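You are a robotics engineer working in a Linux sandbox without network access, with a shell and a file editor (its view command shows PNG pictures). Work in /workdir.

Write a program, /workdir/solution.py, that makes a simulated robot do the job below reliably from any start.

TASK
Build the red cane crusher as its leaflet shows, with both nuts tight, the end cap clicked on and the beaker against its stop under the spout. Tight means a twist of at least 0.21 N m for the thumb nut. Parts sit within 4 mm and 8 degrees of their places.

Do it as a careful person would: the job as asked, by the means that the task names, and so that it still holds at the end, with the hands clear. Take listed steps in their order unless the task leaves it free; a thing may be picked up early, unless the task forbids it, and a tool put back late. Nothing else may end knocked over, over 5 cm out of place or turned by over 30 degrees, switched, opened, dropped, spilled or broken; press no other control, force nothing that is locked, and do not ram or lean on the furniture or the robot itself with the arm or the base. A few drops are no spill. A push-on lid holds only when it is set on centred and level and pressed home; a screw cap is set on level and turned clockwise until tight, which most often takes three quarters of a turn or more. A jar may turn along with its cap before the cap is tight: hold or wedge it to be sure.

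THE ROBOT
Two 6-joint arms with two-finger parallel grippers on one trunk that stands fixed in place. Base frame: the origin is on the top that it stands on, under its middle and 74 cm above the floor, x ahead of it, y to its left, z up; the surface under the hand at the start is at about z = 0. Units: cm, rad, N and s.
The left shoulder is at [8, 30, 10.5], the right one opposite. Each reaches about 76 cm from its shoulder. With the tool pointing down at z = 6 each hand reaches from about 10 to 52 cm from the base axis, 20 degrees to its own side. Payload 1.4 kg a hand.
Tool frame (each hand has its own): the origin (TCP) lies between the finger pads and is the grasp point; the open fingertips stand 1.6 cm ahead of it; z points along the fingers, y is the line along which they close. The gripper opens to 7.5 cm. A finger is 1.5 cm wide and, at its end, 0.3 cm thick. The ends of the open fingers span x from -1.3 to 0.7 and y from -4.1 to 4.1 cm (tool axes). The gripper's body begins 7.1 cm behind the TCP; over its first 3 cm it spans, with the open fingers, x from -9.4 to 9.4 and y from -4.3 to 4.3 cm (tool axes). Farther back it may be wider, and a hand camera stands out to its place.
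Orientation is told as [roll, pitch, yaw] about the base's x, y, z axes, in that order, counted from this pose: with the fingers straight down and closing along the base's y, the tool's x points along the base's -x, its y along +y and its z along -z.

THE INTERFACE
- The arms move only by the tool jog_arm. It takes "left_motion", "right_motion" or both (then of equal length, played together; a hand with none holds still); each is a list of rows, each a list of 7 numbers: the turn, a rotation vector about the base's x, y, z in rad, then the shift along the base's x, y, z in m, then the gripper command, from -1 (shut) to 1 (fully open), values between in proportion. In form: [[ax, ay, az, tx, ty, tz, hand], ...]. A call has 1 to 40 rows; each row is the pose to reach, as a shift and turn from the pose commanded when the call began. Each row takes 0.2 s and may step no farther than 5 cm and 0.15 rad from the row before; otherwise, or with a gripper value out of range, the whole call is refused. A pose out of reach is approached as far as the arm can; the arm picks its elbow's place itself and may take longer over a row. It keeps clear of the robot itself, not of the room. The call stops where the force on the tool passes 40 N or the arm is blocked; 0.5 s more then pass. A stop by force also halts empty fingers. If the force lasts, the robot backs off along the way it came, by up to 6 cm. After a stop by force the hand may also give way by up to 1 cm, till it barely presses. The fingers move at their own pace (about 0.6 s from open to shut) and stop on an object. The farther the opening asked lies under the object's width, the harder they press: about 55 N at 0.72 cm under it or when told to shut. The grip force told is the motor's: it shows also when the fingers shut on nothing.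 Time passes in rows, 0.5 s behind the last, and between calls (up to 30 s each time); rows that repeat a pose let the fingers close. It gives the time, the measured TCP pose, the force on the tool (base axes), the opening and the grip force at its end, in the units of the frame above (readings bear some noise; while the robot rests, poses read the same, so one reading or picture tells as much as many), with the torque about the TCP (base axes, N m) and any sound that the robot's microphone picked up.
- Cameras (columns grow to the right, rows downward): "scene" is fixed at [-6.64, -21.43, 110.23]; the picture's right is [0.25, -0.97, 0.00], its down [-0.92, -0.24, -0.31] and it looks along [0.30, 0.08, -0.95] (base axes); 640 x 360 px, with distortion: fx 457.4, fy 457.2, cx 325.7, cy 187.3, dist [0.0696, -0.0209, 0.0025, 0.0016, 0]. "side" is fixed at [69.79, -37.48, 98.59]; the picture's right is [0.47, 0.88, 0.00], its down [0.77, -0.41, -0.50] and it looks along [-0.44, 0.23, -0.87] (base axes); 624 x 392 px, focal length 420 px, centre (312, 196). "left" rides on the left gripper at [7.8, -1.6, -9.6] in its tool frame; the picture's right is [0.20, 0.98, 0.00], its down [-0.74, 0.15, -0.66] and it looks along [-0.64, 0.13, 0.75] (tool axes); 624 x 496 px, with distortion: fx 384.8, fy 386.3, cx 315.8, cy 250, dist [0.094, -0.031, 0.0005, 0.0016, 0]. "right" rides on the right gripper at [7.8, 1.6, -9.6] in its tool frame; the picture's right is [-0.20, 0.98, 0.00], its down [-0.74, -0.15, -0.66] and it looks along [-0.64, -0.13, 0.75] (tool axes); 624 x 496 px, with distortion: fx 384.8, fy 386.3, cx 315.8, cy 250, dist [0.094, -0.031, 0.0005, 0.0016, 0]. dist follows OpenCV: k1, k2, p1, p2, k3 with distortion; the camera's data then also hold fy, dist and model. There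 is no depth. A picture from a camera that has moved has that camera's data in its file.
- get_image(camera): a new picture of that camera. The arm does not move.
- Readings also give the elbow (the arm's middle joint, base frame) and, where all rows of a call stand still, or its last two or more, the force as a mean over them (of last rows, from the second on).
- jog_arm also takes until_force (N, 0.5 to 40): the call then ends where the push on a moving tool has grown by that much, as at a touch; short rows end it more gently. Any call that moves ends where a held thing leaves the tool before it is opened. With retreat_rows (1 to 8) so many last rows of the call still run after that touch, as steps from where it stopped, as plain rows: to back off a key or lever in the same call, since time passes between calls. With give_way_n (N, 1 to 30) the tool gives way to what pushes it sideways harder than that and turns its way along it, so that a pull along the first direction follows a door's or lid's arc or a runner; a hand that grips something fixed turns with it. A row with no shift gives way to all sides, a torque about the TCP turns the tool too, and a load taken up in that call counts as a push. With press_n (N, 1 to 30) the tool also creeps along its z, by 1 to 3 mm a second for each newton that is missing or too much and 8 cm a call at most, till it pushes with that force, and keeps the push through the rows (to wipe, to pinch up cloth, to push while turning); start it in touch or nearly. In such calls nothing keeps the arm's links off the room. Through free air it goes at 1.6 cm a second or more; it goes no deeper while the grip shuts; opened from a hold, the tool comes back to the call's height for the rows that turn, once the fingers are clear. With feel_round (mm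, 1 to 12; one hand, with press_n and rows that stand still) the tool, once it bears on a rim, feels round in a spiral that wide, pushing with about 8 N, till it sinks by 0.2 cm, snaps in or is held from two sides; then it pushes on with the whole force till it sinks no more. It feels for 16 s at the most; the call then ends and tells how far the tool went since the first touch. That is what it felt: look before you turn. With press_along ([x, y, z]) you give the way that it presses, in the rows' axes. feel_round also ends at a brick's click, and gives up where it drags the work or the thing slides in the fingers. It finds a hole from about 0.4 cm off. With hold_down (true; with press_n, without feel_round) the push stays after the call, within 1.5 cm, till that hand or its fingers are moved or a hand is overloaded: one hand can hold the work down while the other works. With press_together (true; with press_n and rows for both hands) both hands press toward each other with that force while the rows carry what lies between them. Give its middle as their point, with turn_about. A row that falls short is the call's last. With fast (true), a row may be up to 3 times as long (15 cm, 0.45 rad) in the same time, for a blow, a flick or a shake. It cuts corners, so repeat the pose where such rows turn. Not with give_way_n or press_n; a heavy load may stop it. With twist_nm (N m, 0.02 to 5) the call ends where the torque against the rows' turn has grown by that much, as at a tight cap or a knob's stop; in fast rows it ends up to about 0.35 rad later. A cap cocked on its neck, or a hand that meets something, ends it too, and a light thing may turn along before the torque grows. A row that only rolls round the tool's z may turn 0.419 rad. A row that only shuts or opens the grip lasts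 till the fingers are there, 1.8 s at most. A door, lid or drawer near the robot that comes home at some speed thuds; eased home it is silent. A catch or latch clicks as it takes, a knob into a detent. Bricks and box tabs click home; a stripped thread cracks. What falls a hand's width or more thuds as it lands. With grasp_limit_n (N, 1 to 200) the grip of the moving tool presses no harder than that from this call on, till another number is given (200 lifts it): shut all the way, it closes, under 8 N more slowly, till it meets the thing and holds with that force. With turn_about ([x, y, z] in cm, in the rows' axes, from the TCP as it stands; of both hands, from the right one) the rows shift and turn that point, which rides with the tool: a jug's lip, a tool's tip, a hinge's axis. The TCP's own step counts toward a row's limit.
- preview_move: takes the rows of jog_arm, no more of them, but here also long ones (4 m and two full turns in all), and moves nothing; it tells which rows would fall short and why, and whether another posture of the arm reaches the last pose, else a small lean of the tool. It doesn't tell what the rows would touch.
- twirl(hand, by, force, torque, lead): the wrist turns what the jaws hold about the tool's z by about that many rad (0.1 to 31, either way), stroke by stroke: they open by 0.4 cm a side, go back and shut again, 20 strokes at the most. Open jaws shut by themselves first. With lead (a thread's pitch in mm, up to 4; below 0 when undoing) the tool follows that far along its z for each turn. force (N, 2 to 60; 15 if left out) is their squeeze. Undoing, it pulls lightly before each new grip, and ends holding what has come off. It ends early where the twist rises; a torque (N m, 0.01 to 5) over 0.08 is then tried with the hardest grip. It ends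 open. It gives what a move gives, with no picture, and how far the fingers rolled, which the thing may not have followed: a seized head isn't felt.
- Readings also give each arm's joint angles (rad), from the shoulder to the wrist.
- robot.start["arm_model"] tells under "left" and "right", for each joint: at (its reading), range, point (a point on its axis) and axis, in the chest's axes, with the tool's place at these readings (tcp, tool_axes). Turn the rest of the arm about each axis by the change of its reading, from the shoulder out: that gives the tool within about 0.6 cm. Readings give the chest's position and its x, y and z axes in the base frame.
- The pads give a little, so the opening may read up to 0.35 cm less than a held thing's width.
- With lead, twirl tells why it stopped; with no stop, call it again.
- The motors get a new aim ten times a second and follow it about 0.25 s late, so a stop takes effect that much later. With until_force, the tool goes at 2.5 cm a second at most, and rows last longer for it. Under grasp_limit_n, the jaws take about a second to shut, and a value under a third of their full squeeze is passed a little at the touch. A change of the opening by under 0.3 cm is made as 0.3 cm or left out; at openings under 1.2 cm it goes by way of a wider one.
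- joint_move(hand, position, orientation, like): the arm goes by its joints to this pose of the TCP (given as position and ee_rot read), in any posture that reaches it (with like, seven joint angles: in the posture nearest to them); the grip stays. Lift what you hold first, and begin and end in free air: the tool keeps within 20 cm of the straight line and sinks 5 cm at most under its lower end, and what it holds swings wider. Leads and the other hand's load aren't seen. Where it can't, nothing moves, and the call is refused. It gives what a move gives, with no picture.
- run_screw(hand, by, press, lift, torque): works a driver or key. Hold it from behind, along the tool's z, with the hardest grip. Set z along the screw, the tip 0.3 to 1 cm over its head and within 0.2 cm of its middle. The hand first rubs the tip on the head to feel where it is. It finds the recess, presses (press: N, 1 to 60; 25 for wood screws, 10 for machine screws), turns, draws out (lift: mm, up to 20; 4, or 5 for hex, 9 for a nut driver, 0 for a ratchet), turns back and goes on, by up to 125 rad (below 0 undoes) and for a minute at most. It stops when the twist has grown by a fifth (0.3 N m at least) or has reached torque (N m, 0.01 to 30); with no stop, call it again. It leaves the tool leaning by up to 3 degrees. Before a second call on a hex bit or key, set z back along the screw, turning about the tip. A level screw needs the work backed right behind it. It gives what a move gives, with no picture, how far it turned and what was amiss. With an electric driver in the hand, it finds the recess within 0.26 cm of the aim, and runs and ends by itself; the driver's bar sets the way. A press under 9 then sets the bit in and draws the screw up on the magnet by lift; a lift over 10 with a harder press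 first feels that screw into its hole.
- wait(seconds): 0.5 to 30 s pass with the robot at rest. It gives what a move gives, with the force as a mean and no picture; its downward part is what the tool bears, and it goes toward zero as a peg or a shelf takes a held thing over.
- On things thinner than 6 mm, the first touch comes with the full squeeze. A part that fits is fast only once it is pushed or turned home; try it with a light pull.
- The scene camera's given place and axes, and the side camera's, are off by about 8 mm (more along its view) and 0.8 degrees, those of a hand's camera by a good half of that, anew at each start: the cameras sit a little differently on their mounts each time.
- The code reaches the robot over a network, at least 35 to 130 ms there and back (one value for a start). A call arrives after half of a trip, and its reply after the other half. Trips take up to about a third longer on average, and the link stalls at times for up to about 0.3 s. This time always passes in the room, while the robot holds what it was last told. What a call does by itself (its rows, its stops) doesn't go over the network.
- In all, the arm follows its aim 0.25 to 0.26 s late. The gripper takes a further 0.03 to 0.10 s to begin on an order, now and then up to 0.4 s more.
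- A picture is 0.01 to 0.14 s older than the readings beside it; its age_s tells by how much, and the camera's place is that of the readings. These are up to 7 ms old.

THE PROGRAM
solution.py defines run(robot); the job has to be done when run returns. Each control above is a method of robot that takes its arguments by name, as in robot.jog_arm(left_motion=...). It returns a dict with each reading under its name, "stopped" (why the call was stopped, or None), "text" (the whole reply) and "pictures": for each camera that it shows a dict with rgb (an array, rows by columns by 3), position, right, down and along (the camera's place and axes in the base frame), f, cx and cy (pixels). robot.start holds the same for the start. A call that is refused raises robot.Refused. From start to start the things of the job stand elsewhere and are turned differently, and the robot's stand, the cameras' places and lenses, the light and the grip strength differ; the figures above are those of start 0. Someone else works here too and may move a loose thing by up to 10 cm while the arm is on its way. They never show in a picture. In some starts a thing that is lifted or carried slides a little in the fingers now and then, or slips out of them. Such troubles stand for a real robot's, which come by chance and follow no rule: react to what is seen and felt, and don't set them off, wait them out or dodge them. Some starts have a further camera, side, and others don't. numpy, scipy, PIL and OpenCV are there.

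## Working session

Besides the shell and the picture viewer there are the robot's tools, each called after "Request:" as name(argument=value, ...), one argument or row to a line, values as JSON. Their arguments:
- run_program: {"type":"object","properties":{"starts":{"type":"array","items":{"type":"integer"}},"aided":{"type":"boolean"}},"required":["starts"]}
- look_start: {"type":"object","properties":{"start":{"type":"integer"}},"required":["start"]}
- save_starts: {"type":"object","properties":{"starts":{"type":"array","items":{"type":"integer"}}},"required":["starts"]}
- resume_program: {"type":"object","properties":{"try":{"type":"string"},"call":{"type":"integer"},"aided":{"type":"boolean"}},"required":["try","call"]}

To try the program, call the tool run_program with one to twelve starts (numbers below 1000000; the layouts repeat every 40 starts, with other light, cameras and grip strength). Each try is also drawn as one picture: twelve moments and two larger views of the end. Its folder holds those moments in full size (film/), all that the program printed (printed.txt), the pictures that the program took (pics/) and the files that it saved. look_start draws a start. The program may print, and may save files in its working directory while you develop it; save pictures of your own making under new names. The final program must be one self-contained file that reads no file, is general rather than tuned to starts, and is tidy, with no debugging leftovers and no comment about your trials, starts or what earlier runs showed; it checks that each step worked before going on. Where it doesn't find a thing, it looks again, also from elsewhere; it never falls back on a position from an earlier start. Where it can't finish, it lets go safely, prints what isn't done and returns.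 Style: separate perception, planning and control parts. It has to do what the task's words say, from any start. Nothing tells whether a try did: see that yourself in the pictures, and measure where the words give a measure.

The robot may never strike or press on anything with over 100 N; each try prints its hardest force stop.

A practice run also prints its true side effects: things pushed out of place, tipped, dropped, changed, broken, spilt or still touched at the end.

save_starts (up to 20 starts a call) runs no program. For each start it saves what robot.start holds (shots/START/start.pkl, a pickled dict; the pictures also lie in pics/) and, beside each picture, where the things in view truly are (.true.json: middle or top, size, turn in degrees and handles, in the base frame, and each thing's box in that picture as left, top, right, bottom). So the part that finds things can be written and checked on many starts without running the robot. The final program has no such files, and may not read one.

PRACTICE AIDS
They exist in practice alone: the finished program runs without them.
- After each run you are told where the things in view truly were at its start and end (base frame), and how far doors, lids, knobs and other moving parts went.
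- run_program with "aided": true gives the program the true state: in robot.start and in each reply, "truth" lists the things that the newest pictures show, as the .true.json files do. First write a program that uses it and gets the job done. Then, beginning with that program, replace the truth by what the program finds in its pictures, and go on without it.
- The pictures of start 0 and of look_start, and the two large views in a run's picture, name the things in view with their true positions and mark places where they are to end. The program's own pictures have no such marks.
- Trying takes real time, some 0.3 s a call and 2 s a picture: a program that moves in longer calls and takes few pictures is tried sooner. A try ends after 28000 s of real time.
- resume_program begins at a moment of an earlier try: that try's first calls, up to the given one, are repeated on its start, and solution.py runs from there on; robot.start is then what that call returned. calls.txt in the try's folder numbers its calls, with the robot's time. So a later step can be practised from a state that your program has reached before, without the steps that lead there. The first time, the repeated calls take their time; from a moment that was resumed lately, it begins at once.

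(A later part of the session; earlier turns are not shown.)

View /workdir/tmp/a.png

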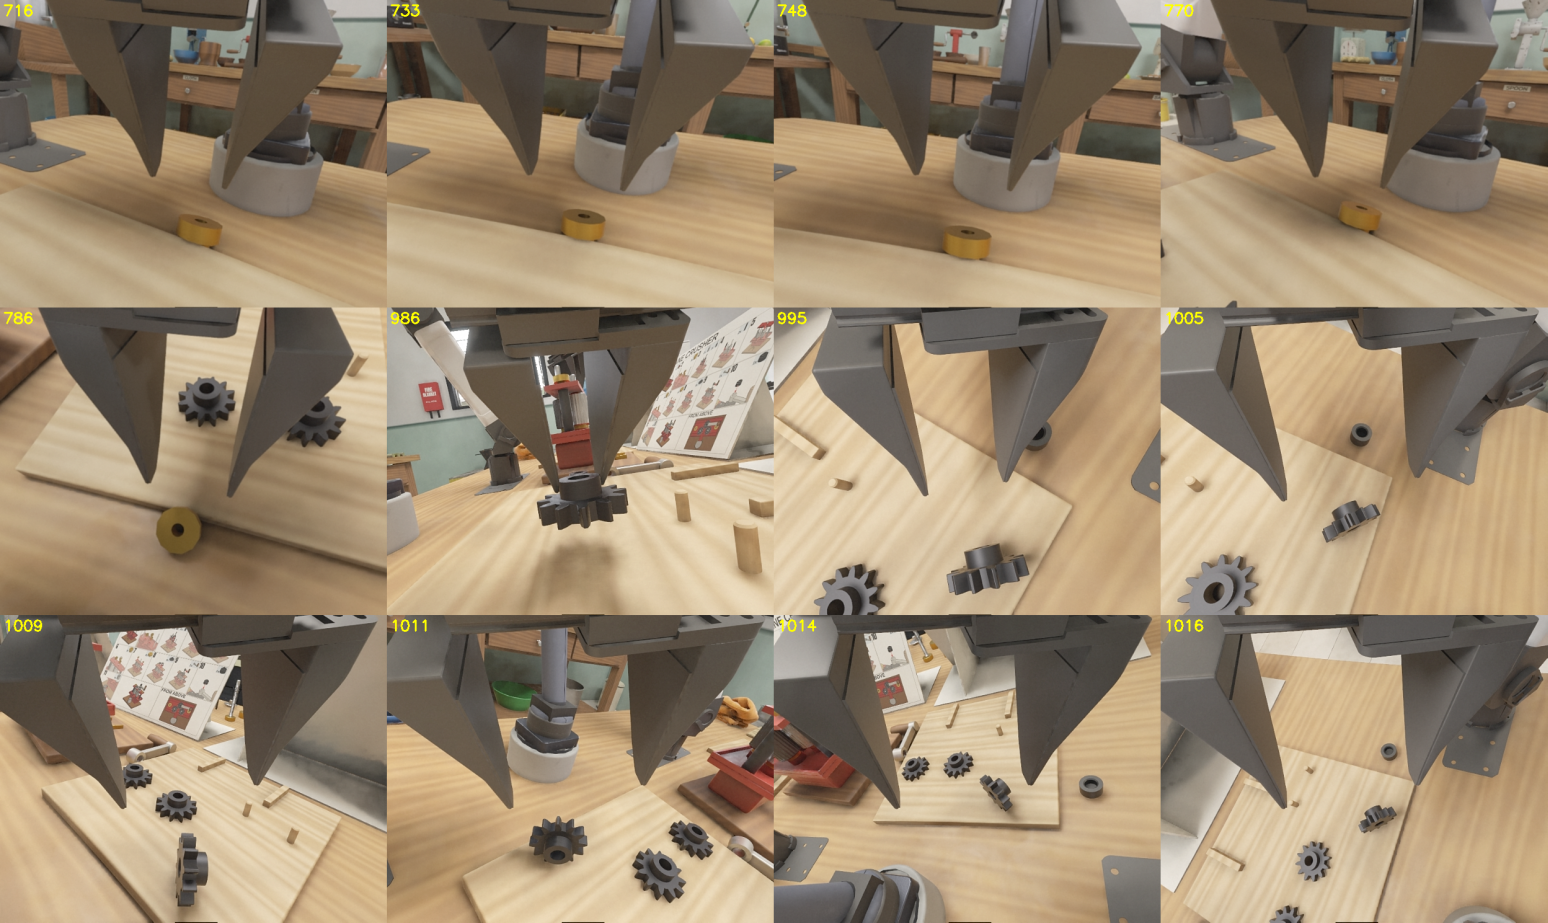

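```bash
cd /workdir; cat src/g_track.py; grep -h -B1 "TROUBLE.*not where it was\|TROUBLE.*did not get" runs/027_start*/log.txt | grep -v "^--" | sed -e 's/  */ /g;s/\[ /[/g;s/ \]/]/g' | cut -c1-100 | paste - - | cut -c1-150; grep -h "^sighted" runs/02[67]_start*/log.txt | awk '{printf "%.1f\n",$NF}' | sort | uniq -c | tr '\n' ' '
```

```text
# ======================================================================================================================
# Perception: following the work
# ======================================================================================================================

def find_nearby(part, picture, screens, span, lying):
    """How well a picture shows a part, lying or in the air, within a span of its place, and its frame there."""
    shape, at, picture.frame.cov = part.kind.shape, part.frame.world(), None
    flat = lying and abs(at[2, 2]) > 0.997
    cov = doubt(np.array([1, 1, 5] if flat else [4, 4, 5]) * DEG, (0.4, 0.4, 0.15 if lying else 0.4))
    plane = np.eye(3) if lying else picture.frame.at[:3, :3]

    def settled(start, within):
        steps = np.arange(-within, within + 0.01, 0.06)
        start = seek(shape, start, [picture], lattice(steps, steps, [0]) @ plane.T, screens)[1]
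        return refine(shape, start, [picture], screens, cov, (3, 3, 3, 2.5, 2, 1.6))[1:]

    best = settled(at, span)
    if best[0] < (0.45 if lying else 0.7) and shape.size > 4:
        for shift in lattice(*[(-0.55, 0, 0.55)] * 3) * span * [1, 1, 0.4 if lying else 1]:
            fit, frame = settled(shifted(at, shift), 0.18)
            best = (fit, frame) if fit > best[0] + 0.05 else best
    return best


def find_in_hand(part, picture, mount):
    """Fits a held part's pose to its hand's picture; it may have slid and swung between the pads. Tells how well the
    two then agree."""
    shape, before, pads = part.kind.shape, part.frame.at, inverse(mount)
    part.frame.parent, kept, picture.frame.cov = picture.frame, picture.frame.cov, None

    def settled(start, reaches):
        part.frame.at = start
        for some in (reaches, (2.5, 2, 1.6)):
            outlines = [Outline(picture, shape, part.frame)]
            settle(outlines, {part.frame: start}, some, keep=False)
        return agreement(outlines)[0], part.frame.at

    fit, at = settled(before, (2.5,))
    if fit < 0.75:
        fit, at = max((fit + 0.05, at), settled(before, (6, 3, 3)), key=lambda found: found[0])
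    if fit < 0.6:
        steps, camera = np.arange(-1.0, 1.01, 0.1), picture.frame.at
        shifts = lattice(steps, [0], steps) @ (camera @ pads)[:3, :3].T
        swings = [turn_about(carry(pads, 0.7 * Z), rot_about(pads[:3, 1], angle)) for angle in np.arange(-45, 46, 3) * DEG]
        found = sorted((seek(shape, camera @ swing @ before, [picture], shifts) for swing in swings), key=lambda f: -f[0])
        for _, start in found[:4]:
            other_fit, other = settled(inverse(camera) @ start, (3, 3))
            if other_fit > max(fit + 0.1, 0.5):
                fit, at = other_fit, other
    part.frame.at, picture.frame.cov = at, kept
    log("hold", round(fit, 2), step_between(mount @ before, mount @ at) * [57, 57, 57, 1, 1, 1])
    return fit


def find_crusher(scene, pictures, held=None):
    """Settles the cameras, the crusher with its parts and a held part on pictures. Tells for each part how well it
    agrees with them, and how much of its edges they show; for the base, it tells that of the whole crusher."""
    scene.base.frame.cov = doubt(np.array([0.02, 0.02, 0.3]) * DEG, (0.1, 0.1, 0.01))
    crusher, loose = [scene.base] + [part for part in scene.parts if part.seat], [held] if held else []
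    priors = {each.frame: each.frame.at for each in pictures + crusher + loose}
    for picture in pictures:
        picture.frame.cov = doubt(0.5 * DEG, 0.2)

    def outlines_of(thing):
        screens = scene.screens([thing]) + [s for part in loose if part is not thing for s in part.screens()]
        return [Outline(picture, thing.kind.shape, thing.frame, screens) for picture in pictures]

    whole = [base.take_in(parts) for base, *parts in zip(*map(outlines_of, crusher))]
    settle(whole + sum(map(outlines_of, loose), []), priors, (14, 5), keep=False)
    outlines = {thing: outlines_of(thing) for thing in crusher + loose}
    settle(sum(outlines.values(), []), priors, (5, 3, 3, 2.5, 2, 1.6), keep=False)
    found = {thing: agreement(each) for thing, each in outlines.items()}
    found[scene.base] = agreement(sum((outlines[thing] for thing in crusher), []))
    log("measure", *[f"{p.hand[0]} %.2f/%d" % agreement([outlines[t][k] for t in crusher]) for k, p in enumerate(pictures)], *[f"held {o.picture.hand[0]} %.2f/%d" % agreement([o]) for t in loose for o in outlines[t]], "bias", *[step_between(priors[p.frame], p.frame.at) * [57, 57, 57, 1, 1, 1] for p in pictures])
    snap(sum(outlines.values(), []), (crusher + loose)[-1])
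    return found


def find_turn(scene, part, pictures):
    """Finds how far a seated part is turned about its axis."""
    screens = scene.screens([part])

    def evidence(turn):
        frame = Frame(pose(part.seat.place) @ spin(turn), None, scene.base.frame)
        found = [Outline(picture, part.kind.shape, frame, screens).scores(3) for picture in pictures]
        return sum(scores.max() - 0.25 * weight for scores, weight in found)

    part.frame.at = pose(part.seat.place) @ spin(max(np.arange(-180, 180, 2) * DEG, key=evidence))


def find_in_seat(scene, part, pictures):
    """The pose, in the base's frame, in which pictures show a part in or before its seat; None if they do not."""
    shape, base, screens = part.kind.shape, scene.base.frame, scene.screens([part])
    for other, (fit, weight) in find_crusher(scene, pictures).items():
        if other.kind is CRANK and fit < 0.45 and weight > 30:
            find_turn(scene, other, pictures)
            find_crusher(scene, pictures)
    for picture in pictures:
        picture.frame.cov = doubt(0.05 * DEG, 0.02)
    shifts = np.outer(np.arange(-0.3, 1.8, 0.05), base.at[:3, :3] @ part.seat.out)
    start = seek(shape, part.frame.world(), pictures, shifts, screens)[1]
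    weight, fit, frame = refine(shape, start, pictures, screens, doubt(3 * DEG, 0.2), (3, 3, 2.5, 2))
    at = inverse(base.at) @ frame.at
    log("VERIFY", part.kind.name, fit, weight, at[:3, 3] - part.seat.place, at[:2, 2] / DEG, yaw_of(at) / DEG)
    return at if fit > 0.42 and weight > 20 else None


def sits_well(seat, at):
    """Whether a part in a pose, told in the base's frame, sits in a seat."""
    along, across = seat.offset(at)
    return along < 0.33 and across < 0.33 and at[2, 2] > np.cos(6.5 * DEG)


def find_base_again(scene, pictures):
    """Finds the base, if it was moved, in pictures from high up."""
    starts, level = [scene.base.frame.at], doubt([1e-4, 1e-4, 0.1], [2, 2, 0.01])
    with contextlib.suppress(Trouble):
        starts.append(find_base(pictures))
    found = [refine(BASE.shape, start, pictures, (), level, (20, 20, 10, 5, 3, 3, 3, 2.5, 2))
             for start in starts]
    _, fit, frame = max(found, key=lambda each: each[1])
    log("BASE", [each[1] for each in found], step_between(scene.base.frame.at, frame.at) * [57, 57, 57, 1, 1, 1])
    if fit > 0.35:
        scene.base.frame.at = frame.at


sighted bush [-0.11 0.02 0.01] 0.16	TROUBLE the bush is not where it was
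sighted thumb nut [-0.95 -0.6 0.01] 0.01	TROUBLE the thumb nut is not where it was
closed gear 0.87 53.6	TROUBLE the fingers did not get the gear
sighted thumb nut [0.12 -0.89 -0.] 0.27	TROUBLE the thumb nut is not where it was
sighted bush [-0.29 -0.05 0.03] 0.02	TROUBLE the bush is not where it was
closed bush 0.45 56.6	TROUBLE the fingers did not get the bush
sighted thumb nut [-0.42 0.51 -0.] 0.32	TROUBLE the thumb nut is not where it was
sighted thumb nut [-0.78 0.51 -0.08] 0.36	TROUBLE the thumb nut is not where it was
sighted thumb nut [-0.57 0.6 0.06] 0.3	TROUBLE the thumb nut is not where it was
sighted thumb nut [-1.07 0.12 -0.05] 0.44	TROUBLE the thumb nut is not where it was
sighted gear [-0.34 -0.23 -0.05] 0.44	TROUBLE the gear is not where it was
closed gear 0.85 55.2	TROUBLE the fingers did not get the gear
closed bush -0.99 0.6	TROUBLE the fingers did not get the bush
closed gear 0.86 56.9	TROUBLE the fingers did not get the gear
sighted end cap [0.82 -0.55 0.01] 0.03	TROUBLE the end cap is not where it was
      3 0.0       1 0.1       2 0.2       8 0.3      10 0.4      19 0.5      42 0.6     114 0.7     182 0.8      55 0.9      53 1.0       2 1.1 
```

```bash
cd /workdir; cat > dev/ctx.py <<'EOF'
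# ctx.py RUN pattern [before after]: log context with picture numbers guessed from counting picture-taking lines
import sys,pickle,re
run,pat=sys.argv[1:3];b,a=(map(int,sys.argv[3:5]) if len(sys.argv)>3 else (4,3))
L=open(f'/workdir/runs/{run}/log.txt').read().split('\n')
for i,l in enumerate(L):
    if re.search(pat,l):
        for x in L[max(0,i-b):i+a+1]:
            if not re.match(r'  v\d|real|plan|side|measure',x): print(re.sub(r' +',' ',x).replace('[ ','[').replace(' ]',']')[:150])
        print('--')
EOF
python3 dev/ctx.py 027_start12 "TROUBLE.*(not where|did not get)" 6 5; python3 dev/ctx.py 027_start20 "TROUBLE" 5 5;  python3 dev/ctx.py 027_start22 "TROUBLE.*bush" 6 5; python3 dev/ctx.py 027_start28 "TROUBLE.*gear" 6 5; python3 dev/ctx.py 027_start31 "TROUBLE.*(not where|did not get)" 6 5
```

```text
== checkpoint 167 s02 t=376 cpu=111
LEG 2 bush left [18.92 62.36 2.02] 0.0 (0, 0, 1.4) False 1.53
sighted bush [-0.09 -0.1 0.01] 0.6
sighted bush [-0.11 0.02 0.01] 0.16
TROUBLE the bush is not where it was
inspect [18.82 62.27 2.37] 3 3 bush 164.13 0.99
ok bush [18.86 62.29 2.02] 164 0.99 0
--
VERIFY bush 0.72 107.91 [-0.01 0.04 0.14] [0.15 -0.19] -176.25
== checkpoint 522 s12 t=1101 cpu=175
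LEG 12 thumb nut left [19.63 4.52 1.93] 22.5 (0, 0, 1.0) False 1.91
sighted thumb nut [-0.95 -0.6 0.01] 0.01
TROUBLE the thumb nut is not where it was
inspect [19.63 4.52 2.38] 3 3 thumb nut -49.96 0.19
ok thumb nut [24.79 4.8 1.93] 328 1.25 0
--
LEG 16 gear left [12.47 -17.29 2.18] 37.5 (0, 0, 1.6) False 3.0
sighted gear [-0.42 0.33 -0.19] 0.65
sighted gear [-0.05 -0.01 -0.03] 0.68
at grasp [-0.01 0.01 -0.03]
closed gear 0.87 53.6
TROUBLE the fingers did not get the gear
inspect [12. -16.96 2.38] 3 3 gear 337.78 0.85
ok gear [12.32 -17.45 2.18] 338 0.85 0
--
VERIFY top plate 0.79 662.5 [0.07 -0.15 0.85] [-0.38 -0.32] -0.07
TROUBLE the top plate does not sit well
LEG 8 top plate left [24.36 -2.52 17.56] 37.5 (0, 0, 0.4) False 3.6
sighted top plate [-0.15 0.14 0.01] 0.92
sighted top plate [0.01 -0.01 -0.03] 0.92
--
hold 0.12 [0.04 0.32 -0.01 -0.05 0.01 -0.03]
put [-0.04 -0.24 0.27]
LEG 13 thumb nut right [34. -52.67 0.8] 30.0 (0, 0, 1.0) False 2.07
sighted thumb nut [0.12 -0.89 -0.] 0.27
TROUBLE the thumb nut is not where it was
inspect [34. -52.67 1.2] 3 3 thumb nut 112.54 0.88
ok thumb nut [34.04 -53.86 1.48] 113 0.88 91
--
== checkpoint 418 s10 t=869 cpu=188
LEG 10 bush left [21.94 72.61 2.05] 22.5 (0, 0, 1.4) False 3.72
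sighted bush [-0.19 0.14 -0.03] 0.81
sighted bush [-0.29 -0.05 0.03] 0.02
TROUBLE the bush is not where it was
inspect [21.75 72.74 2.4] 3 3 bush -52.01 0.18
ok bush [18.44 68.71 2.05] 164 0.8 0
--
LEG 11 bush left [8.56 63.94 0.85] 142.5 (0, 0, 0.45) True 10.32
sighted bush [0.23 -0.5 0.04] 0.79
sighted bush [-0.07 -0.06 -0.05] 0.85
at grasp [0.09 0.03 0.08]
closed bush 0.45 56.6
TROUBLE the fingers did not get the bush
inspect [8.71 63.38 1.2] 3 3 bush 120.91 0.77
inspect [8.55 63.42 0.84] 5 5 bush 214.44 0.81
ok bush [8.54 63.48 0.85] 214 0.81 180
--
LEG 16 gear right [26.04 -35.17 2.19] 30.0 (0, 0, 1.6) False 2.2
sighted gear [0.03 -0.05 -0.01] 0.72
sighted gear [-0.03 0.05 0.04] 0.76
at grasp [0.12 0.01 0.04]
closed gear 0.85 55.2
TROUBLE the fingers did not get the gear
inspect [26.04 -35.16 2.39] 3 3 gear 354.85 0.86
ok gear [25.92 -35.04 2.19] 355 0.86 0
--
LEG 11 bush right [40. -18.2 1.15] 37.5 (0, 0, 1.4) False 3.75
sighted bush [0.04 -0.09 -0.08] 0.75
sighted bush [0.09 -0.22 -0.03] 0.71
at grasp [0.07 -0.76 -0.18]
closed bush -0.99 0.6
TROUBLE the fingers did not get the bush
inspect [40.13 -18.51 1.2] 3 3 bush 138.94 0.96
ok bush [39.5 -20.9 1.11] 139 0.96 70
--
LEG 15 gear right [18.54 -48.23 2.19] 30.0 (0, 0, 1.6) False 2.13
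sighted gear [0.11 -0.04 -0.03] 0.86
sighted gear [0.06 0.1 0.02] 0.73
at grasp [-0.07 0.15 -0.]
closed gear 0.86 56.9
TROUBLE the fingers did not get the gear
inspect [18.71 -48.17 2.39] 3 3 gear 353.65 0.88
ok gear [18.55 -48.35 2.19] 354 0.88 0
--
TROUBLE the right arm stopped on its way (right hand out of reach, approached as far as the arm can)
LEG 18 end cap right [13.53 -39.54 0.98] 142.5 (0, 0, 0.75) True 10.26
sighted end cap [0.82 -0.55 0.01] 0.03
TROUBLE the end cap is not where it was
inspect [13.53 -39.54 1.2] 3 3 end cap -49.29 0.05
ok end cap [11.07 -45.61 0.98] 209 1.16 180
--
```

```bash
cd /workdir; awk '/checkpoint.*s17/{p=1} p' runs/027_start31/log.txt | grep -v "^  v\|^measure\|^plan\|^real\|^side\|^slide\|^hold\|^press\|^at grasp" | sed -e 's/  */ /g;s/\[ /[/g;s/ \]/]/g' | cut -c1-200 | awk 'NR<62 || NR>105' | head -85;  python3 dev/ctx.py 027_start28 "TROUBLE.*crank" 22 8
```

```text
== checkpoint 1031 s17 t=2248 cpu=269
LEG 17 crank right [34.61 -31.75 4.49] 37.5 (0, 0, 1.3) False 4.02
sighted crank [0.02 -0. -0.] 0.75
sighted crank [0. -0.12 0.03] 0.78
closed crank -0.25 56.2
off [-0.18 0.09 3.85] tilt [1.64 0.31] yaw 6.11
peck 3.0 2.23 [-0.07 -0.05 0.] [0.9, 1.4, 1.3] 2.35
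VERIFY crank 0.51 373.67 [0.06 0.05 0.25] [0.35 0.59] 12.43
== checkpoint 1054 s18 t=2292 cpu=274
LEG 18 end cap right [13.53 -39.54 0.98] 142.5 (0, 0, 0.75) True 9.96
 ! 1056 jog_arm [('right hand out of reach, approached as far as the arm can', "row 2 (row 2: the arm would meet the robot's body; short by 0.5 cm and 0.087 rad)")]
TROUBLE the right arm stopped on its way (right hand out of reach, approached as far as the arm can)
LEG 18 end cap right [13.53 -39.54 0.98] 142.5 (0, 0, 0.75) True 10.26
sighted end cap [0.82 -0.55 0.01] 0.03
TROUBLE the end cap is not where it was
inspect [13.53 -39.54 1.2] 3 3 end cap -49.29 0.05
ok end cap [11.07 -45.61 0.98] 209 1.16 180
LEG 18 end cap right [11.07 -45.61 0.98] -135.0 (0, 0, 0.75) True 10.2
sighted end cap [0.27 -0.06 0.12] 0.72
 ! 1091 jog_arm [('right hand out of reach, approached as far as the arm can', "row 3 (row 3: the arm would meet the robot's body; short by 0.9 cm and 0.0 rad)")]
TROUBLE the right arm stopped on its way (right hand out of reach, approached as far as the arm can)
LEG 18 end cap right [11.34 -45.67 1.09] 150.0 (0, 0, 0.75) True 10.41
sighted end cap [-0.47 -0.07 0.03] 0.85
sighted end cap [0.02 0.02 0.04] 0.89
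closed end cap -0.13 46.5
put [-0.08 0.01 0.04]
inspect [28. 27.86 2.39] 3 3 end cap 115.5 0.99
ok end cap [27.59 27.77 2.39] 115 0.99 90
LEG 18 end cap left [27.59 27.77 2.39] 67.5 (0, 0, 0.75) False 3.23
sighted end cap [-0.1 0. -0.05] 0.75
sighted end cap [0.05 -0.05 0.03] 0.7
closed end cap -0.15 49.5
off [-0.35 0.15 2.71] tilt [0.58 0.72] yaw -7.37
peck 1.0 0.42 [-0.16 0.03 -0.] [1.9, -1.6, 0.8] 2.25
 ! 1141 jog_arm [('stopped', 'stopped in row 3 (left hand): the arm was blocked; the commanded pose is now the measured one'), ('heard', 'snap')]
VERIFY end cap 0.79 122.73 [0.06 0.14 0.33] [0.09 0.3] -7.19
VERIFY end cap 0.92 182.33 [0.06 0.11 0.33] [0.56 0.3] -7.13
VERIFY crank 0.78 417.65 [0.03 0.07 0.22] [2.57 2.24] 23.03
sighted crank [-0.06 -0.04 -0.03] 0.75
sighted crank [-0.05 0.05 -0.03] 0.75
closed crank -0.22 46.5
VERIFY crank 0.75 315.44 [-0.05 0.07 0.2] [2.65 -0.02] 10.22
sighted crank [-0.24 -0.03 -0.13] 0.76
sighted crank [0.06 0.04 0.04] 0.84
closed crank -0.29 56.5
VERIFY crank 0.45 325.15 [0. -0.02 -0.11] [1.18 1.01] -23.36
sighted crank [0.06 -0.01 -0.28] 0.3
sighted crank [0.23 0.12 0.17] 0.44
closed crank -0.22 57.0
VERIFY crank 0.42 452.98 [0.08 0.1 0.07] [2.1 -0.23] 8.18
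TROUBLE the crank does not point as the leaflet shows
VERIFY crank 0.49 354.75 [0.15 0.01 0.27] [0.87 1.48] 15.32
sighted crank [-0.02 0.14 0.04] 0.47
sighted crank [0.33 -0.06 0.1] 0.46
closed crank -0.29 56.3
 ! 1235 jog_arm [('heard', 'pop')]
VERIFY crank 0.63 287.4 [0.07 0.02 0.16] [3.08 0.01] -37.2
sighted crank [0.09 0.28 0.24] 0.51
sighted crank [0.02 -0.11 -0.14] 0.56
closed crank -0.23 56.4
VERIFY crank 0.51 206.25 [-0.12 -0.04 0.44] [1.34 0.77] -10.67
TROUBLE the crank does not point as the leaflet shows
VERIFY crank 0.33 382.17 [0.18 0.04 0.76] [-0.22 1.9] 1.4
VERIFY crank 0.22 369.68 [0.02 0.01 0.24] [-0.09 0.1] -7.06
VERIFY crank 0.43 359.29 [0.15 0.14 0.7] [-0.94 -0.02] 2.5
== checkpoint 1505 s19 t=3628 cpu=413
LEG 19 beaker right [24.66 13.06 3.6] -45.0 (0, 0, 3.4) False 1.53
sighted beaker [0.18 -0.1 0.03] 0.76
sighted beaker [-0.01 -0.01 0.] 0.76
closed beaker -0.2 27.7
off [0.17 -2.99 0.13] tilt [-0.54 1.06] yaw 79.02
peck 1.1 0.41 [-0.08 -0.02 0.03] [3.1, -0.7, 0.9] 4.84
VERIFY beaker 0.53 147.26 [0.01 -0.07 0.17] [-0.2 0.35] 79.03
== checkpoint 1529 end t=3679 cpu=418
sighted crank [0. 0.22 0.09] 0.56
sighted crank [-0.01 0.04 0.01] 0.58
at grasp [-0.03 -0.15 0.06]
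closed crank -0.25 54.5
VERIFY crank 0.55 368.59 [0.1 -0.03 0.18] [0.85 -0.17] 12.81
sighted crank [0.03 0.13 0.05] 0.57
sighted crank [-0.05 -0.04 0.01] 0.59
at grasp [-0.03 -0.17 0.1]
closed crank -0.25 54.5
VERIFY crank 0.57 381.1 [0.12 -0.04 0.1] [-0.19 -0.36] 12.34
sighted crank [-0.12 0.09 0.09] 0.57
sighted crank [0.01 0.01 0.02] 0.59
at grasp [0.04 -0.19 0.06]
closed crank -0.25 44.4
TROUBLE the crank does not point as the leaflet shows
VERIFY crank 0.72 354.25 [0.04 0.05 0.21] [3.16 -0.76] 10.41
sighted crank [-0.39 0.04 0.15] 0.6
--
```

```bash
cd /workdir; for f in runs/02[2-7]_start*/log.txt; do if grep -q "LEG 17" $f; then echo -n "$(echo $f | cut -d/ -f2): "; awk '/^LEG 17/{p=1} p' $f | grep -a "^LEG 17\|^VERIFY crank\|^LEG 18\|heard\|^off\|^closed crank" | awk '/^LEG 17/{s=17; printf "L17(%s) ", $0~/8.8/?"handle":"hub";next} /^LEG 18/{s=18;printf "L18 ";next} /^off/{if(s==17)printf "off%s ",$NF;next} /^closed/{printf "c ";next} /heard/{match($0,/heard., .[a-z]*/);printf "%s ",substr($0,RSTART+9,RLENGTH-9);next} {printf "%s(%s) ",$NF,$3}' | cut -c1-330; echo; fi; done; python3 - <<'EOF'
import pickle
M=pickle.load(open('/workdir/runs/027_start28/meta.pkl','rb'))
print([(m['n'],m['cam'][0]) for m in M if m['n']>915])
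EOF
grep checkpoint runs/027_start28/log.txt | tail -4; grep -n "def turning_leg" -A14 src/h_plan.py; grep -n "def _crank_shape" -A10 src/c_shape.py
```

```text
022_start3: L17(handle) c L17(handle) c off-0.32 -0.24](0.27) L18 snap  

026_start4: L17(hub) c L17(hub) L17(handle) c off-1.48 0.59(0.72) L18 thud 

027_start12: L17(handle) c off0.95 1.14(0.7) L18 snap 0.99(0.75) thud thud 

027_start20: L17(hub) c off-0.02 5.08(0.47) L18 snap 2.21(0.79) 

027_start28: L17(hub) c L17(hub) c off-0.59 -5.99(0.53) L18 L18 snap -7.72(0.54) c 12.4(0.56) c 12.81(0.55) c 12.34(0.57) c 10.41(0.72) c -3.64(0.6) 

027_start29: L17(hub) c off2.06 7.78(0.46) L18 L18 snap 9.44(0.74) c 0.31(0.75) 

027_start31: L17(hub) c off6.11 12.43(0.51) L18 L18 L18 L18 L18 snap 23.03(0.78) c 10.22(0.75) c -23.36(0.45) c 8.18(0.42) 15.32(0.49) c pop -37.2(0.63) c -10.67(0.51) c 1.1(0.26) -0.52(0.24) 4.05(0.28) -117.48(0.23) 2.18(0.4) 4.15(0.29) -4.0(0.22) 0.91(0.25) -160.61(0.18) -3.3(0.39) 0.5(0.21) -156.07(0.23) 0.88(0.36) -174.54(0.18) 16.93(0.1

[(918, 'r'), (921, 'r'), (922, 'l'), (935, 'l'), (936, 'r'), (939, 'l'), (941, 'l'), (944, 'l'), (946, 'l'), (956, 'l'), (958, 'l'), (960, 'l'), (962, 'l'), (972, 'l'), (974, 'l'), (977, 'l'), (979, 'l'), (988, 'l'), (990, 'l'), (993, 'l'), (995, 'l'), (1005, 'l'), (1007, 'l'), (1010, 'l'), (1012, 'l'), (1016, 'r'), (1018, 'r'), (1028, 'l'), (1030, 'l'), (1032, 'l'), (1034, 'l'), (1038, 'l'), (1042, 'l'), (1043, 'r'), (1049, 'l'), (1050, 'r')]
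== checkpoint 848 s17 t=1814 cpu=195
== checkpoint 887 s18 t=1893 cpu=208
== checkpoint 1030 s19 t=2194 cpu=240
== checkpoint 1050 end t=2233 cpu=243
186:    def turning_leg(self, poses):
187-        """The leg in whose hold the part is best taken through poses."""
188-        each = [self.efforts(at, [0 * Z]) for at in poses]
189-        taking = {key: sum(efforts[key] for efforts in each) for key in self.spaces}
190-        if np.isinf(self._merged(taking)).all():
191-            raise Trouble(f"no hand can turn the {self.kind.name}")
192-        return self._leg(taking, self._merged(taking).argmin(), None, 0.0)
193-
194-    def grabbing_leg(self):
195-        """A leg that takes a small part across any of its sides, to set it down in the open."""
196-        yaws, leans, rolls, rises = lattice(np.arange(36) * np.pi / 18, LEANS[15:34], (-0.2, 0, 0.2), (0, 0.3, 0.6)).T
197-        axes, middle = rot_about(Z, yaws) @ rot_about(Y, leans) @ rot_about(X, rolls) @ TOOL_DOWN, self.part.middle()
198-        corners, tools = carry(self.start, self.kind.corners), pose(middle - 0.9 * axes[..., 2], axes)
199-        tools[:, 2, 3] += rises
200-        widths = 2 * np.abs((corners - middle) @ axes[..., 1].T).max(0)
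152:def _crank_shape():
153-    end = (8.8, 0)
154-    arm = [tube(1.3, 0, 2, 0.62), block((1, 8.8), (-0.73, 0.73), (0.4, 1.3)), tube(1, 0, 1.6, at=end)]
155-    handle = [tube(r, z0, z1, at=end, smooth=True) for r, z0, z1 in ((0.85, 1.6, 2.8), (1.1, 2.8, 5.4), (1, 5.4, 6.25))]
156-    return Shape(arm + handle, arm + [tube(1.15, 1.6, 6.6, at=end)], rings=[(*end, 6.6, 0.6, 1)], pitch=0.2)
157-
158-
159-def _plate_shape():
160-    holes = [(x, y - 3.2, 0.46) for x, y in STUDS] + [(x, y - 3.2, 0.93) for x, y in SOCKETS]
161-    return Shape([block((-10, 10), (-3, 3), (0, 0.8), holes)], pitch=0.2)
162-
```

```bash
cd /workdir; awk '/checkpoint.*s19/{p=1} p' runs/027_start12/log.txt | grep -v "^  v\|^measure\|^plan\|^real\|^side\|^at grasp\|^sighted\|^inspect" | sed -e 's/  */ /g;s/\[ /[/g;s/ \]/]/g' | cut -c1-200 | head -100 | grep -v "^hold 0\.[6-9]" | awk '/^(peck|off)/{n++; if(n>9) next} {print}'; grep -n "^BEAKER" -A5 src/c_shape.py
```

```text
== checkpoint 1037 s19 t=2199 cpu=220
LEG 19 beaker left [21.04 45.78 3.57] -45.0 (0, 0, 3.4) True 24.33
closed beaker -0.16 26.5
put [0.09 -0.09 -0.12]
LEG 19 beaker right [22. 2.5 3.75] 67.5 (0, 0, 4.2) False 18.18
closed beaker -0.21 20.7
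TROUBLE the right hand cannot bring the part there as it holds it
TROUBLE the right hand cannot bring the part there as it holds it
put [0.26 -0.08 -0.09]
ok beaker [21.57 2.41 3.58] 298 0.97 0
LEG 19 beaker right [21.57 2.41 3.58] -45.0 (0, 0, 3.4) True 24.24
closed beaker -0.16 26.6
put [0.33 -0.16 -0.13]
LEG 19 beaker right [16. -7.54 3.75] 67.5 (0, 0, 4.2) False 17.95
closed beaker -0.19 20.9
TROUBLE the right hand cannot bring the part there as it holds it
 ! 1129 jog_arm [('right hand out of reach, approached as far as the arm can', 'row 15 (row 15: the arm would meet the other arm; short by 0.5 cm and 0.017 rad)')]
TROUBLE the right arm stopped on its way (right hand out of reach, approached as far as the arm can)
put [0.13 0.18 0.11]
LEG 19 beaker right [22. 2.52 3.63] -45.0 (0, 0, 3.4) True 28.52
closed beaker -0.1 31.4
put [-0.12 -0.01 -0.23]
LEG 19 beaker right [16. -7.48 3.75] 67.5 (0, 0, 4.2) False 22.16
closed beaker -0.18 25.5
TROUBLE the right hand cannot bring the part there as it holds it
TROUBLE the right hand cannot bring the part there as it holds it
put [0.18 0.12 0.09]
LEG 19 beaker right [22. 2.51 3.63] -45.0 (0, 0, 3.4) True 28.86
closed beaker -0.12 32.0
put [-0.26 0.01 -0.2]
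LEG 19 beaker right [22. 2.51 3.75] 67.5 (0, 0, 4.2) False 22.15
closed beaker -0.18 25.2
 ! 1222 jog_arm [('right hand out of reach, approached as far as the arm can', 'row 12 (row 12: the arm would meet the other arm; short by 0.5 cm and 0.0 rad)')]
TROUBLE the right arm stopped on its way (right hand out of reach, approached as far as the arm can)
TROUBLE the right hand cannot bring the part there as it holds it
put [0.22 0.43 0.08]
ok beaker [19.64 -2.78 3.58] 281 0.91 0
LEG 19 beaker right [19.64 -2.78 3.58] 45.0 (0, 0, 3.4) True 32.13
closed beaker -0.27 11.6
put [-0.18 -0.08 0.06]
LEG 19 beaker right [18. -15.44 3.75] 67.5 (0, 0, 4.2) False 25.77
closed beaker -0.29 14.6
TROUBLE the right hand cannot bring the part there as it holds it
off [0.68 -1.65 0.39] tilt [-9.53 0.64] yaw 160.17
 ! 1291 jog_arm [('right hand out of reach, approached as far as the arm can', 'row 4 (row 4: the arm would meet the other arm; short by 0.2 cm and 0.07 rad)')]
peck 1.1 2.09 [-0.01 -0.24 -0.01] [1.7, 0.0, 6.5] 4.71
 ! 1292 jog_arm [('right hand out of reach, approached as far as the arm can', 'row 1 (row 1: the arm would meet the other arm; short by 0.3 cm and 0.035 rad)')]
peck 1.1 2.09 [-0.01 -0.24 0.01] [1.7, -0.1, 4.2] 4.71
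off [0.17 -1.94 0.22] tilt [-5.01 0.16] yaw 160.39
 ! 1294 jog_arm [('right hand out of reach, approached as far as the arm can', 'row 1 (row 1: the arm would meet the other arm; short by 0.3 cm and 0.052 rad)')]
peck 1.1 1.95 [-0.01 -0.21 0.02] [0.9, 0.3, 5.7] 4.71
 ! 1295 jog_arm [('right hand out of reach, approached as far as the arm can', 'row 1 (row 1: the arm would meet the other arm; short by 0.3 cm and 0.052 rad)')]
peck 1.1 1.95 [-0.01 -0.21 0.02] [1.4, 1.6, 5.0] 4.71
off [0.21 -1.92 0.24] tilt [-5.08 0.1] yaw 160.48
 ! 1297 jog_arm [('right hand out of reach, approached as far as the arm can', 'row 1 (row 1: the arm would meet the other arm; short by 0.4 cm and 0.052 rad)')]
peck 1.1 1.93 [-0.01 -0.24 0.05] [1.5, 0.1, 5.0] 4.71
 ! 1298 jog_arm [('right hand out of reach, approached as far as the arm can', 'row 1 (row 1: the arm would meet the other arm; short by 0.4 cm and 0.052 rad)')]
peck 1.1 1.94 [-0.01 -0.25 0.05] [1.9, 0.6, 4.1] 4.71
 ! 1300 jog_arm [('right hand out of reach, approached as far as the arm can', 'row 1 (row 1: the arm would meet the other arm; short by 0.4 cm and 0.052 rad)')]
 ! 1301 jog_arm [('right hand out of reach, approached as far as the arm can', 'row 1 (row 1: the arm would meet the other arm; short by 0.4 cm and 0.052 rad)')]
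 ! 1303 jog_arm [('right hand out of reach, approached as far as the arm can', 'row 1 (row 1: the arm would meet the other arm; short by 0.5 cm and 0.052 rad)')]
 ! 1304 jog_arm [('right hand out of reach, approached as far as the arm can', 'row 1 (row 1: the arm would meet the other arm; short by 0.5 cm and 0.052 rad)')]
 ! 1306 jog_arm [('right hand out of reach, approached as far as the arm can', 'row 1 (row 1: the arm would meet the other arm; short by 0.5 cm and 0.052 rad)')]
 ! 1307 jog_arm [('right hand out of reach, approached as far as the arm can', 'row 1 (row 1: the arm would meet the other arm; short by 0.6 cm and 0.052 rad)')]
 in fitting: the beaker does not go in
TROUBLE the beaker does not go in
206:BEAKER = Kind("beaker", Shape([tube(2.52, 0, 0.2, smooth=True), tube(2.52, 0, 4.8, 2.37)], [tube(2.52, 0, 4.8)],
207-                              pitch=0.25), ("grey",), (0, 25, 90), 0,
208-              [Grip((0, 0, 3.4), 5.04, 0.4), Grip((0, 0, 4.2), 5.04, 1.25, effort=4.0, turns=48)],
209-              ((0, 0), (20, 0), (90, 90)))
210-TILE = block((-14, 14), (-14, 14), (0, BOARD_TOP))
211-BOARDS = {1: Shape([TILE] + [tube(1.6, BOARD_TOP, 2.9, 0.66, (9.05, y)) for y in (-8.5, 0, 8.5)], pitch=0.3),
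```

```bash
cd /workdir; sed -n '1,/def turning_leg/p' src/h_plan.py
```

```text
LEANS = np.arange(-180, 180, 7.5) * DEG
SLOPE = 0.04
LEG_EFFORT = 3.0
GRAZE = 0.3


@functools.cache
def holds_for(kind, grip):
    """The tool's poses in a part's frame for a grip, by lean and by turn about its axis, and which of them keep the
    rest of the hand off the part."""
    down = np.c_[np.sin(LEANS), 0 * LEANS, np.cos(LEANS)]
    contact = np.tile([np.interp(grip.depth, (0, 1), (-0.3, 0.15)), 0, grip.depth], (len(LEANS), 1))
    if grip.past:
        ahead = down * np.sign(down[:, 2:]) * (np.abs(down[:, 2:]) > 0.2)
        farthest = (([[0.75, 0, FINGER_TIP], [-0.35, 0, FINGER_TIP]] - contact[0]) @ ahead.T).max(0)
        contact += ahead * (farthest - np.where(down[:, 2] > 0, *grip.past))[:, None]
    leaning = pose(axes=rot_about(Y, -LEANS) @ TOOL_DOWN) @ pose(-contact)
    holds = pose(grip.point) @ spin(np.arange(grip.turns) * 2 * np.pi / grip.turns) @ leaning[:, None]
    balls = np.r_[hand_balls("left", grip.width + 0.1), hand_balls("right", grip.width + 0.1)]
    points = carry(holds if kind.fold == 1 else holds[:, :1], balls[:, :3])
    gaps = np.min([solid.distance(points) for solid in kind.shape.rough], 0) - balls[:, 3]
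    return holds, np.broadcast_to((gaps > np.where(balls[:, 2] < -6.6, 0.2, 0.0)).all(-1), holds.shape[:2])


def edge_on(kind, holds):
    """The effort that it adds to holds if the hand's camera sees the plate edge on from them."""
    heights = carry(holds, [(7.8, 0, -9.6), (7.8, 0, -14.0)])[..., 2] - 0.4
    return 1.5 * ramp(-np.abs(heights), -3, -1).sum(-1) * (kind is PLATE)


@functools.cache
def passing_efforts(kind):
    """The effort of passing a flat part from each hold of either hand to each hold of the other."""
    balls = hand_balls("left", 0.0)
    balls = np.r_[balls[np.unique(np.round(balls[:, [0, 2]] / 2.2), axis=0, return_index=True)[1]], balls[:3]]
    holds, possible = (np.concatenate([holds_for(kind, grip)[k].reshape(-1, *shape) for grip in kind.grips])
                       for k, shape in enumerate([(4, 4), ()]))
    own = np.repeat([grip.effort / 2 + 1.5 * kind.mass * abs(grip.point[0]) for grip in kind.grips], 2 * len(LEANS))
    own += edge_on(kind, holds)
    places, gaps = carry(holds[possible], balls[:, :3])[..., ::2], np.zeros((len(holds), len(holds)))
    for row, mine in zip(np.flatnonzero(possible), places):
        apart = cdist(places.reshape(-1, 2), mine).reshape(len(places), len(balls), -1)
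        gaps[row, possible] = (apart - balls[:, 3] - balls[:, 3:]).min((1, 2))
    efforts = np.where(gaps > 3.8, LEG_EFFORT + own + own[:, None] + 1.5 * ramp(-gaps, -6, -3.8), np.inf)
    return np.block([[efforts + np.inf, efforts], [efforts, efforts + np.inf]])


def levelled(kind, at):
    """A round part's pose, turned about its axis so that its y is level."""
    return at if kind.fold == 1 else at @ spin(np.arctan2(at[2, 1], at[2, 0]))


def posture_efforts(space, tools, shifts):
    """How awkward it is to take tool poses, each at all the shifts; infinite where it cannot be done."""
    q = np.array([space.arm.joints_for(shifted(tools, shift)) for shift in shifts])
    room = space.arm.room(q).min(0)
    gaps = np.where(room > 0.018, 1.5, -9.0)
    for postures in q:
        free = gaps > -GRAZE
        gaps[free] = np.minimum(gaps[free], space.clearance(postures[free], 1.5, SLOPE))
    stretch = norm((tools[:, :3, 3] - space.arm.foot()[:3, 3])[:, :2]) / 60
    blind = ramp(tools[:, 2, :3] @ space.arm.mount()[:3, 2], -0.45, 0.0)
    tight = 0.7 * np.exp(-gaps / 0.4) - 30 * np.minimum(gaps, 0)
    failed = sum(4 * np.exp(-(travel_between(q[-1], bad) / 0.4) ** 2) for bad in space.arm.failed_in)
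    efforts = 0.08 / np.maximum(room, 0.01) + 0.6 * (1 + tools[:, 2, 2]) + 0.5 * stretch ** 2 + 1.5 * blind
    return np.where(gaps > -GRAZE, efforts + tight + failed, np.inf)


def way_in(scene, seat):
    """The shifts from a seat at which its part is let go, is half way, and waits before the first gate."""
    out = scene.base.frame.at[:3, :3] @ seat.out
    return np.outer((seat.drop, (seat.drop + seat.gates[0]) / 2, seat.gates[0] + 0.8), out)


def way_off(scene, part):
    """The shift that frees a part from where it lies, be that under something or in the way into a seat."""
    base, at = scene.base.frame.at, part.frame.world()
    for seat in SEATS:
        along, across = seat.offset(inverse(base) @ at)
        if seat.kind is part.kind and across < 0.7 and -0.5 < along < seat.gates[0]:
            return base[:3, :3] @ seat.out * (seat.gates[0] + 0.8 - along)
    shifts = np.r_[[0 * Z, 2.5 * Z], 2.5 * heading(np.arange(12) * np.pi / 6) + 1.2 * Z]
    middles = carry(at, part.kind.balls[:, :3]) + shifts[:, None]
    gaps = np.min([solid.distance(middles) - part.kind.balls[:, 3] for solid in scene.walls()], (0, 2))
    return shifts[1 if gaps[1] > min(gaps[0] - 0.1, 0.3) else 1 + gaps[1:].argmax()]


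@dataclass
class Leg:
    """One move of a part by one hand: into its seat, to the other hand for the leg `then`, or onto the table, where
    `rest` holds the poses in which it is let go and in which it then lies."""
    part: Part
    hand: str
    grip: Grip
    hold: np.ndarray
    rest: tuple = None
    effort: float = 0.0
    then: object = None


class Handling:
    """Plans how a part gets to its seat: by which hand and grip, and where it is set down and gripped anew."""

    def __init__(self, arms, scene, part):
        self.scene, self.part, self.kind = scene, part, part.kind
        self.solids, self.start = scene.solids([part]), levelled(part.kind, part.frame.world())
        self.spaces = {(hand, grip): Space(arms[hand], hand_balls(hand, min(grip.width + 0.7, FULL_OPENING)), self.solids)
                       for hand in HANDS for grip in self.kind.grips}

    def efforts(self, at, shifts):
        """For each hand and grip, the effort of each hold on the part in a pose, and when shifted from there."""
        found = {}
        for (hand, grip), space in self.spaces.items():
            holds, possible = holds_for(self.kind, grip)
            tools = at @ holds
            ends = carry(tools, [[9, 0, -10.7], [-9.4, 0, -7]])[..., 2]
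            possible = possible & (ends.min(-1) > 1) & (tools[..., 2, 2] < 0.2) & (np.abs(tools[..., 2, 1]) < 0.5)
            lever = np.cross(carry(at, self.kind.centre) - carry(at, grip.point), Z)
            strain = 0.098 * self.kind.mass * np.abs(tools[..., :3, 1] @ lever)
            swing = 15 * strain + 8 * ramp(strain, 0.06, 0.11) * (self.kind is not PLATE)
            found[hand, grip] = np.where(possible, grip.effort / 2 + swing + edge_on(self.kind, holds), np.inf)
            found[hand, grip][possible] += posture_efforts(space, tools[possible], shifts)
        return found

    def _merged(self, efforts):
        """Efforts in one row; a round part's holds that differ only by their turn count as one."""
        return np.concatenate([each.ravel() if self.kind.fold == 1 else each.min(1) for each in efforts.values()])

    def _with_leeway(self, efforts):
        """Efforts that allow for a part which comes to lie a little differently in the fingers."""
        if self.kind.fold != 1:
            turned = ndimage.maximum_filter1d(efforts, 3, 1, mode="wrap")
            efforts = turned if self.kind is GEAR else (efforts + np.minimum(turned, efforts + 6)) / 2
        leant = ndimage.maximum_filter1d(efforts, 3, 0, mode="wrap")
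        return (2 * efforts + np.minimum(leant, efforts + 3)) / 3

    def first_leg(self, seat):
        taking = self.efforts(self.start, (0 * Z, way_off(self.scene, self.part)))
        direct = self.efforts(self.scene.base.frame.at @ pose(seat.place), way_in(self.scene, seat))
        direct = self._merged({key: self._with_leeway(each) for key, each in direct.items()})
        take = self._merged(taking)
        if np.isinf(take).all() or np.isinf(direct).all():
            raise Trouble(f"no hand can take the {self.kind.name} " + ("there" if np.isinf(direct).all() else "up"))
        if self.kind is PLATE:
            return self._passes(taking, direct)
        onward, rests, via = direct, [None], np.zeros(len(direct), int)
        if (take + onward).min() > take.min() + direct.min() + LEG_EFFORT + 1.5:
            rests, puts, takes = zip((None, onward + np.inf, onward + np.inf), *self._rests())
            puts, takes, later = np.array(puts), np.array(takes), direct
            for _ in range(3):
                by_rest = puts + (takes + later).min(1, keepdims=True) + LEG_EFFORT
                later = np.minimum(later, by_rest.min(0))
            via = np.where(by_rest.min(0) < onward, by_rest.argmin(0), 0)
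            onward = np.minimum(onward, by_rest.min(0))
        best = int(np.argmin(take + onward))
        if np.isinf(take[best] + onward[best]):
            raise Trouble(f"no way to bring the {self.kind.name} to its seat")
        log("plan", self.kind.name, round(take[best], 1), round(onward[best], 1))
        return self._leg(taking, best, rests[via[best]], take[best] + onward[best])

    def _passes(self, taking, direct):
        """The first of the legs by which the part best goes from hand to hand till it is held as its seat asks."""
        passing, later = passing_efforts(self.kind), [direct]
        for _ in range(3):
            later.append(np.minimum(direct, (passing + later[-1]).min(1)))
        efforts = self._merged(taking) + later.pop()
        if np.isinf(efforts).all():
            raise Trouble(f"no way to bring the {self.kind.name} to its seat")
        index = efforts.argmin()
        first = last = self._leg(taking, index, None, efforts.min())
        while later and (passing[index] + later[-1]).min() < direct[index]:
            index = (passing[index] + later.pop()).argmin()
            last.then = self._leg(taking, index, None, 0.0)
            last = last.then
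        return first

    def _leg(self, taking, best, rest, effort):
        """The leg that begins with the hold at an index of the merged efforts."""
        for (hand, grip), efforts in taking.items():
            if best < (efforts.size if self.kind.fold == 1 else len(efforts)):
                index = np.unravel_index(best, efforts.shape) if self.kind.fold == 1 else (best, efforts[best].argmin())
                hold = inverse(self.part.frame.world()) @ self.start @ holds_for(self.kind, grip)[0][index]
                return Leg(self.part, hand, grip, hold, rest, effort)
            best -= efforts.size if self.kind.fold == 1 else len(efforts)

    def turning_leg(self, poses):
```

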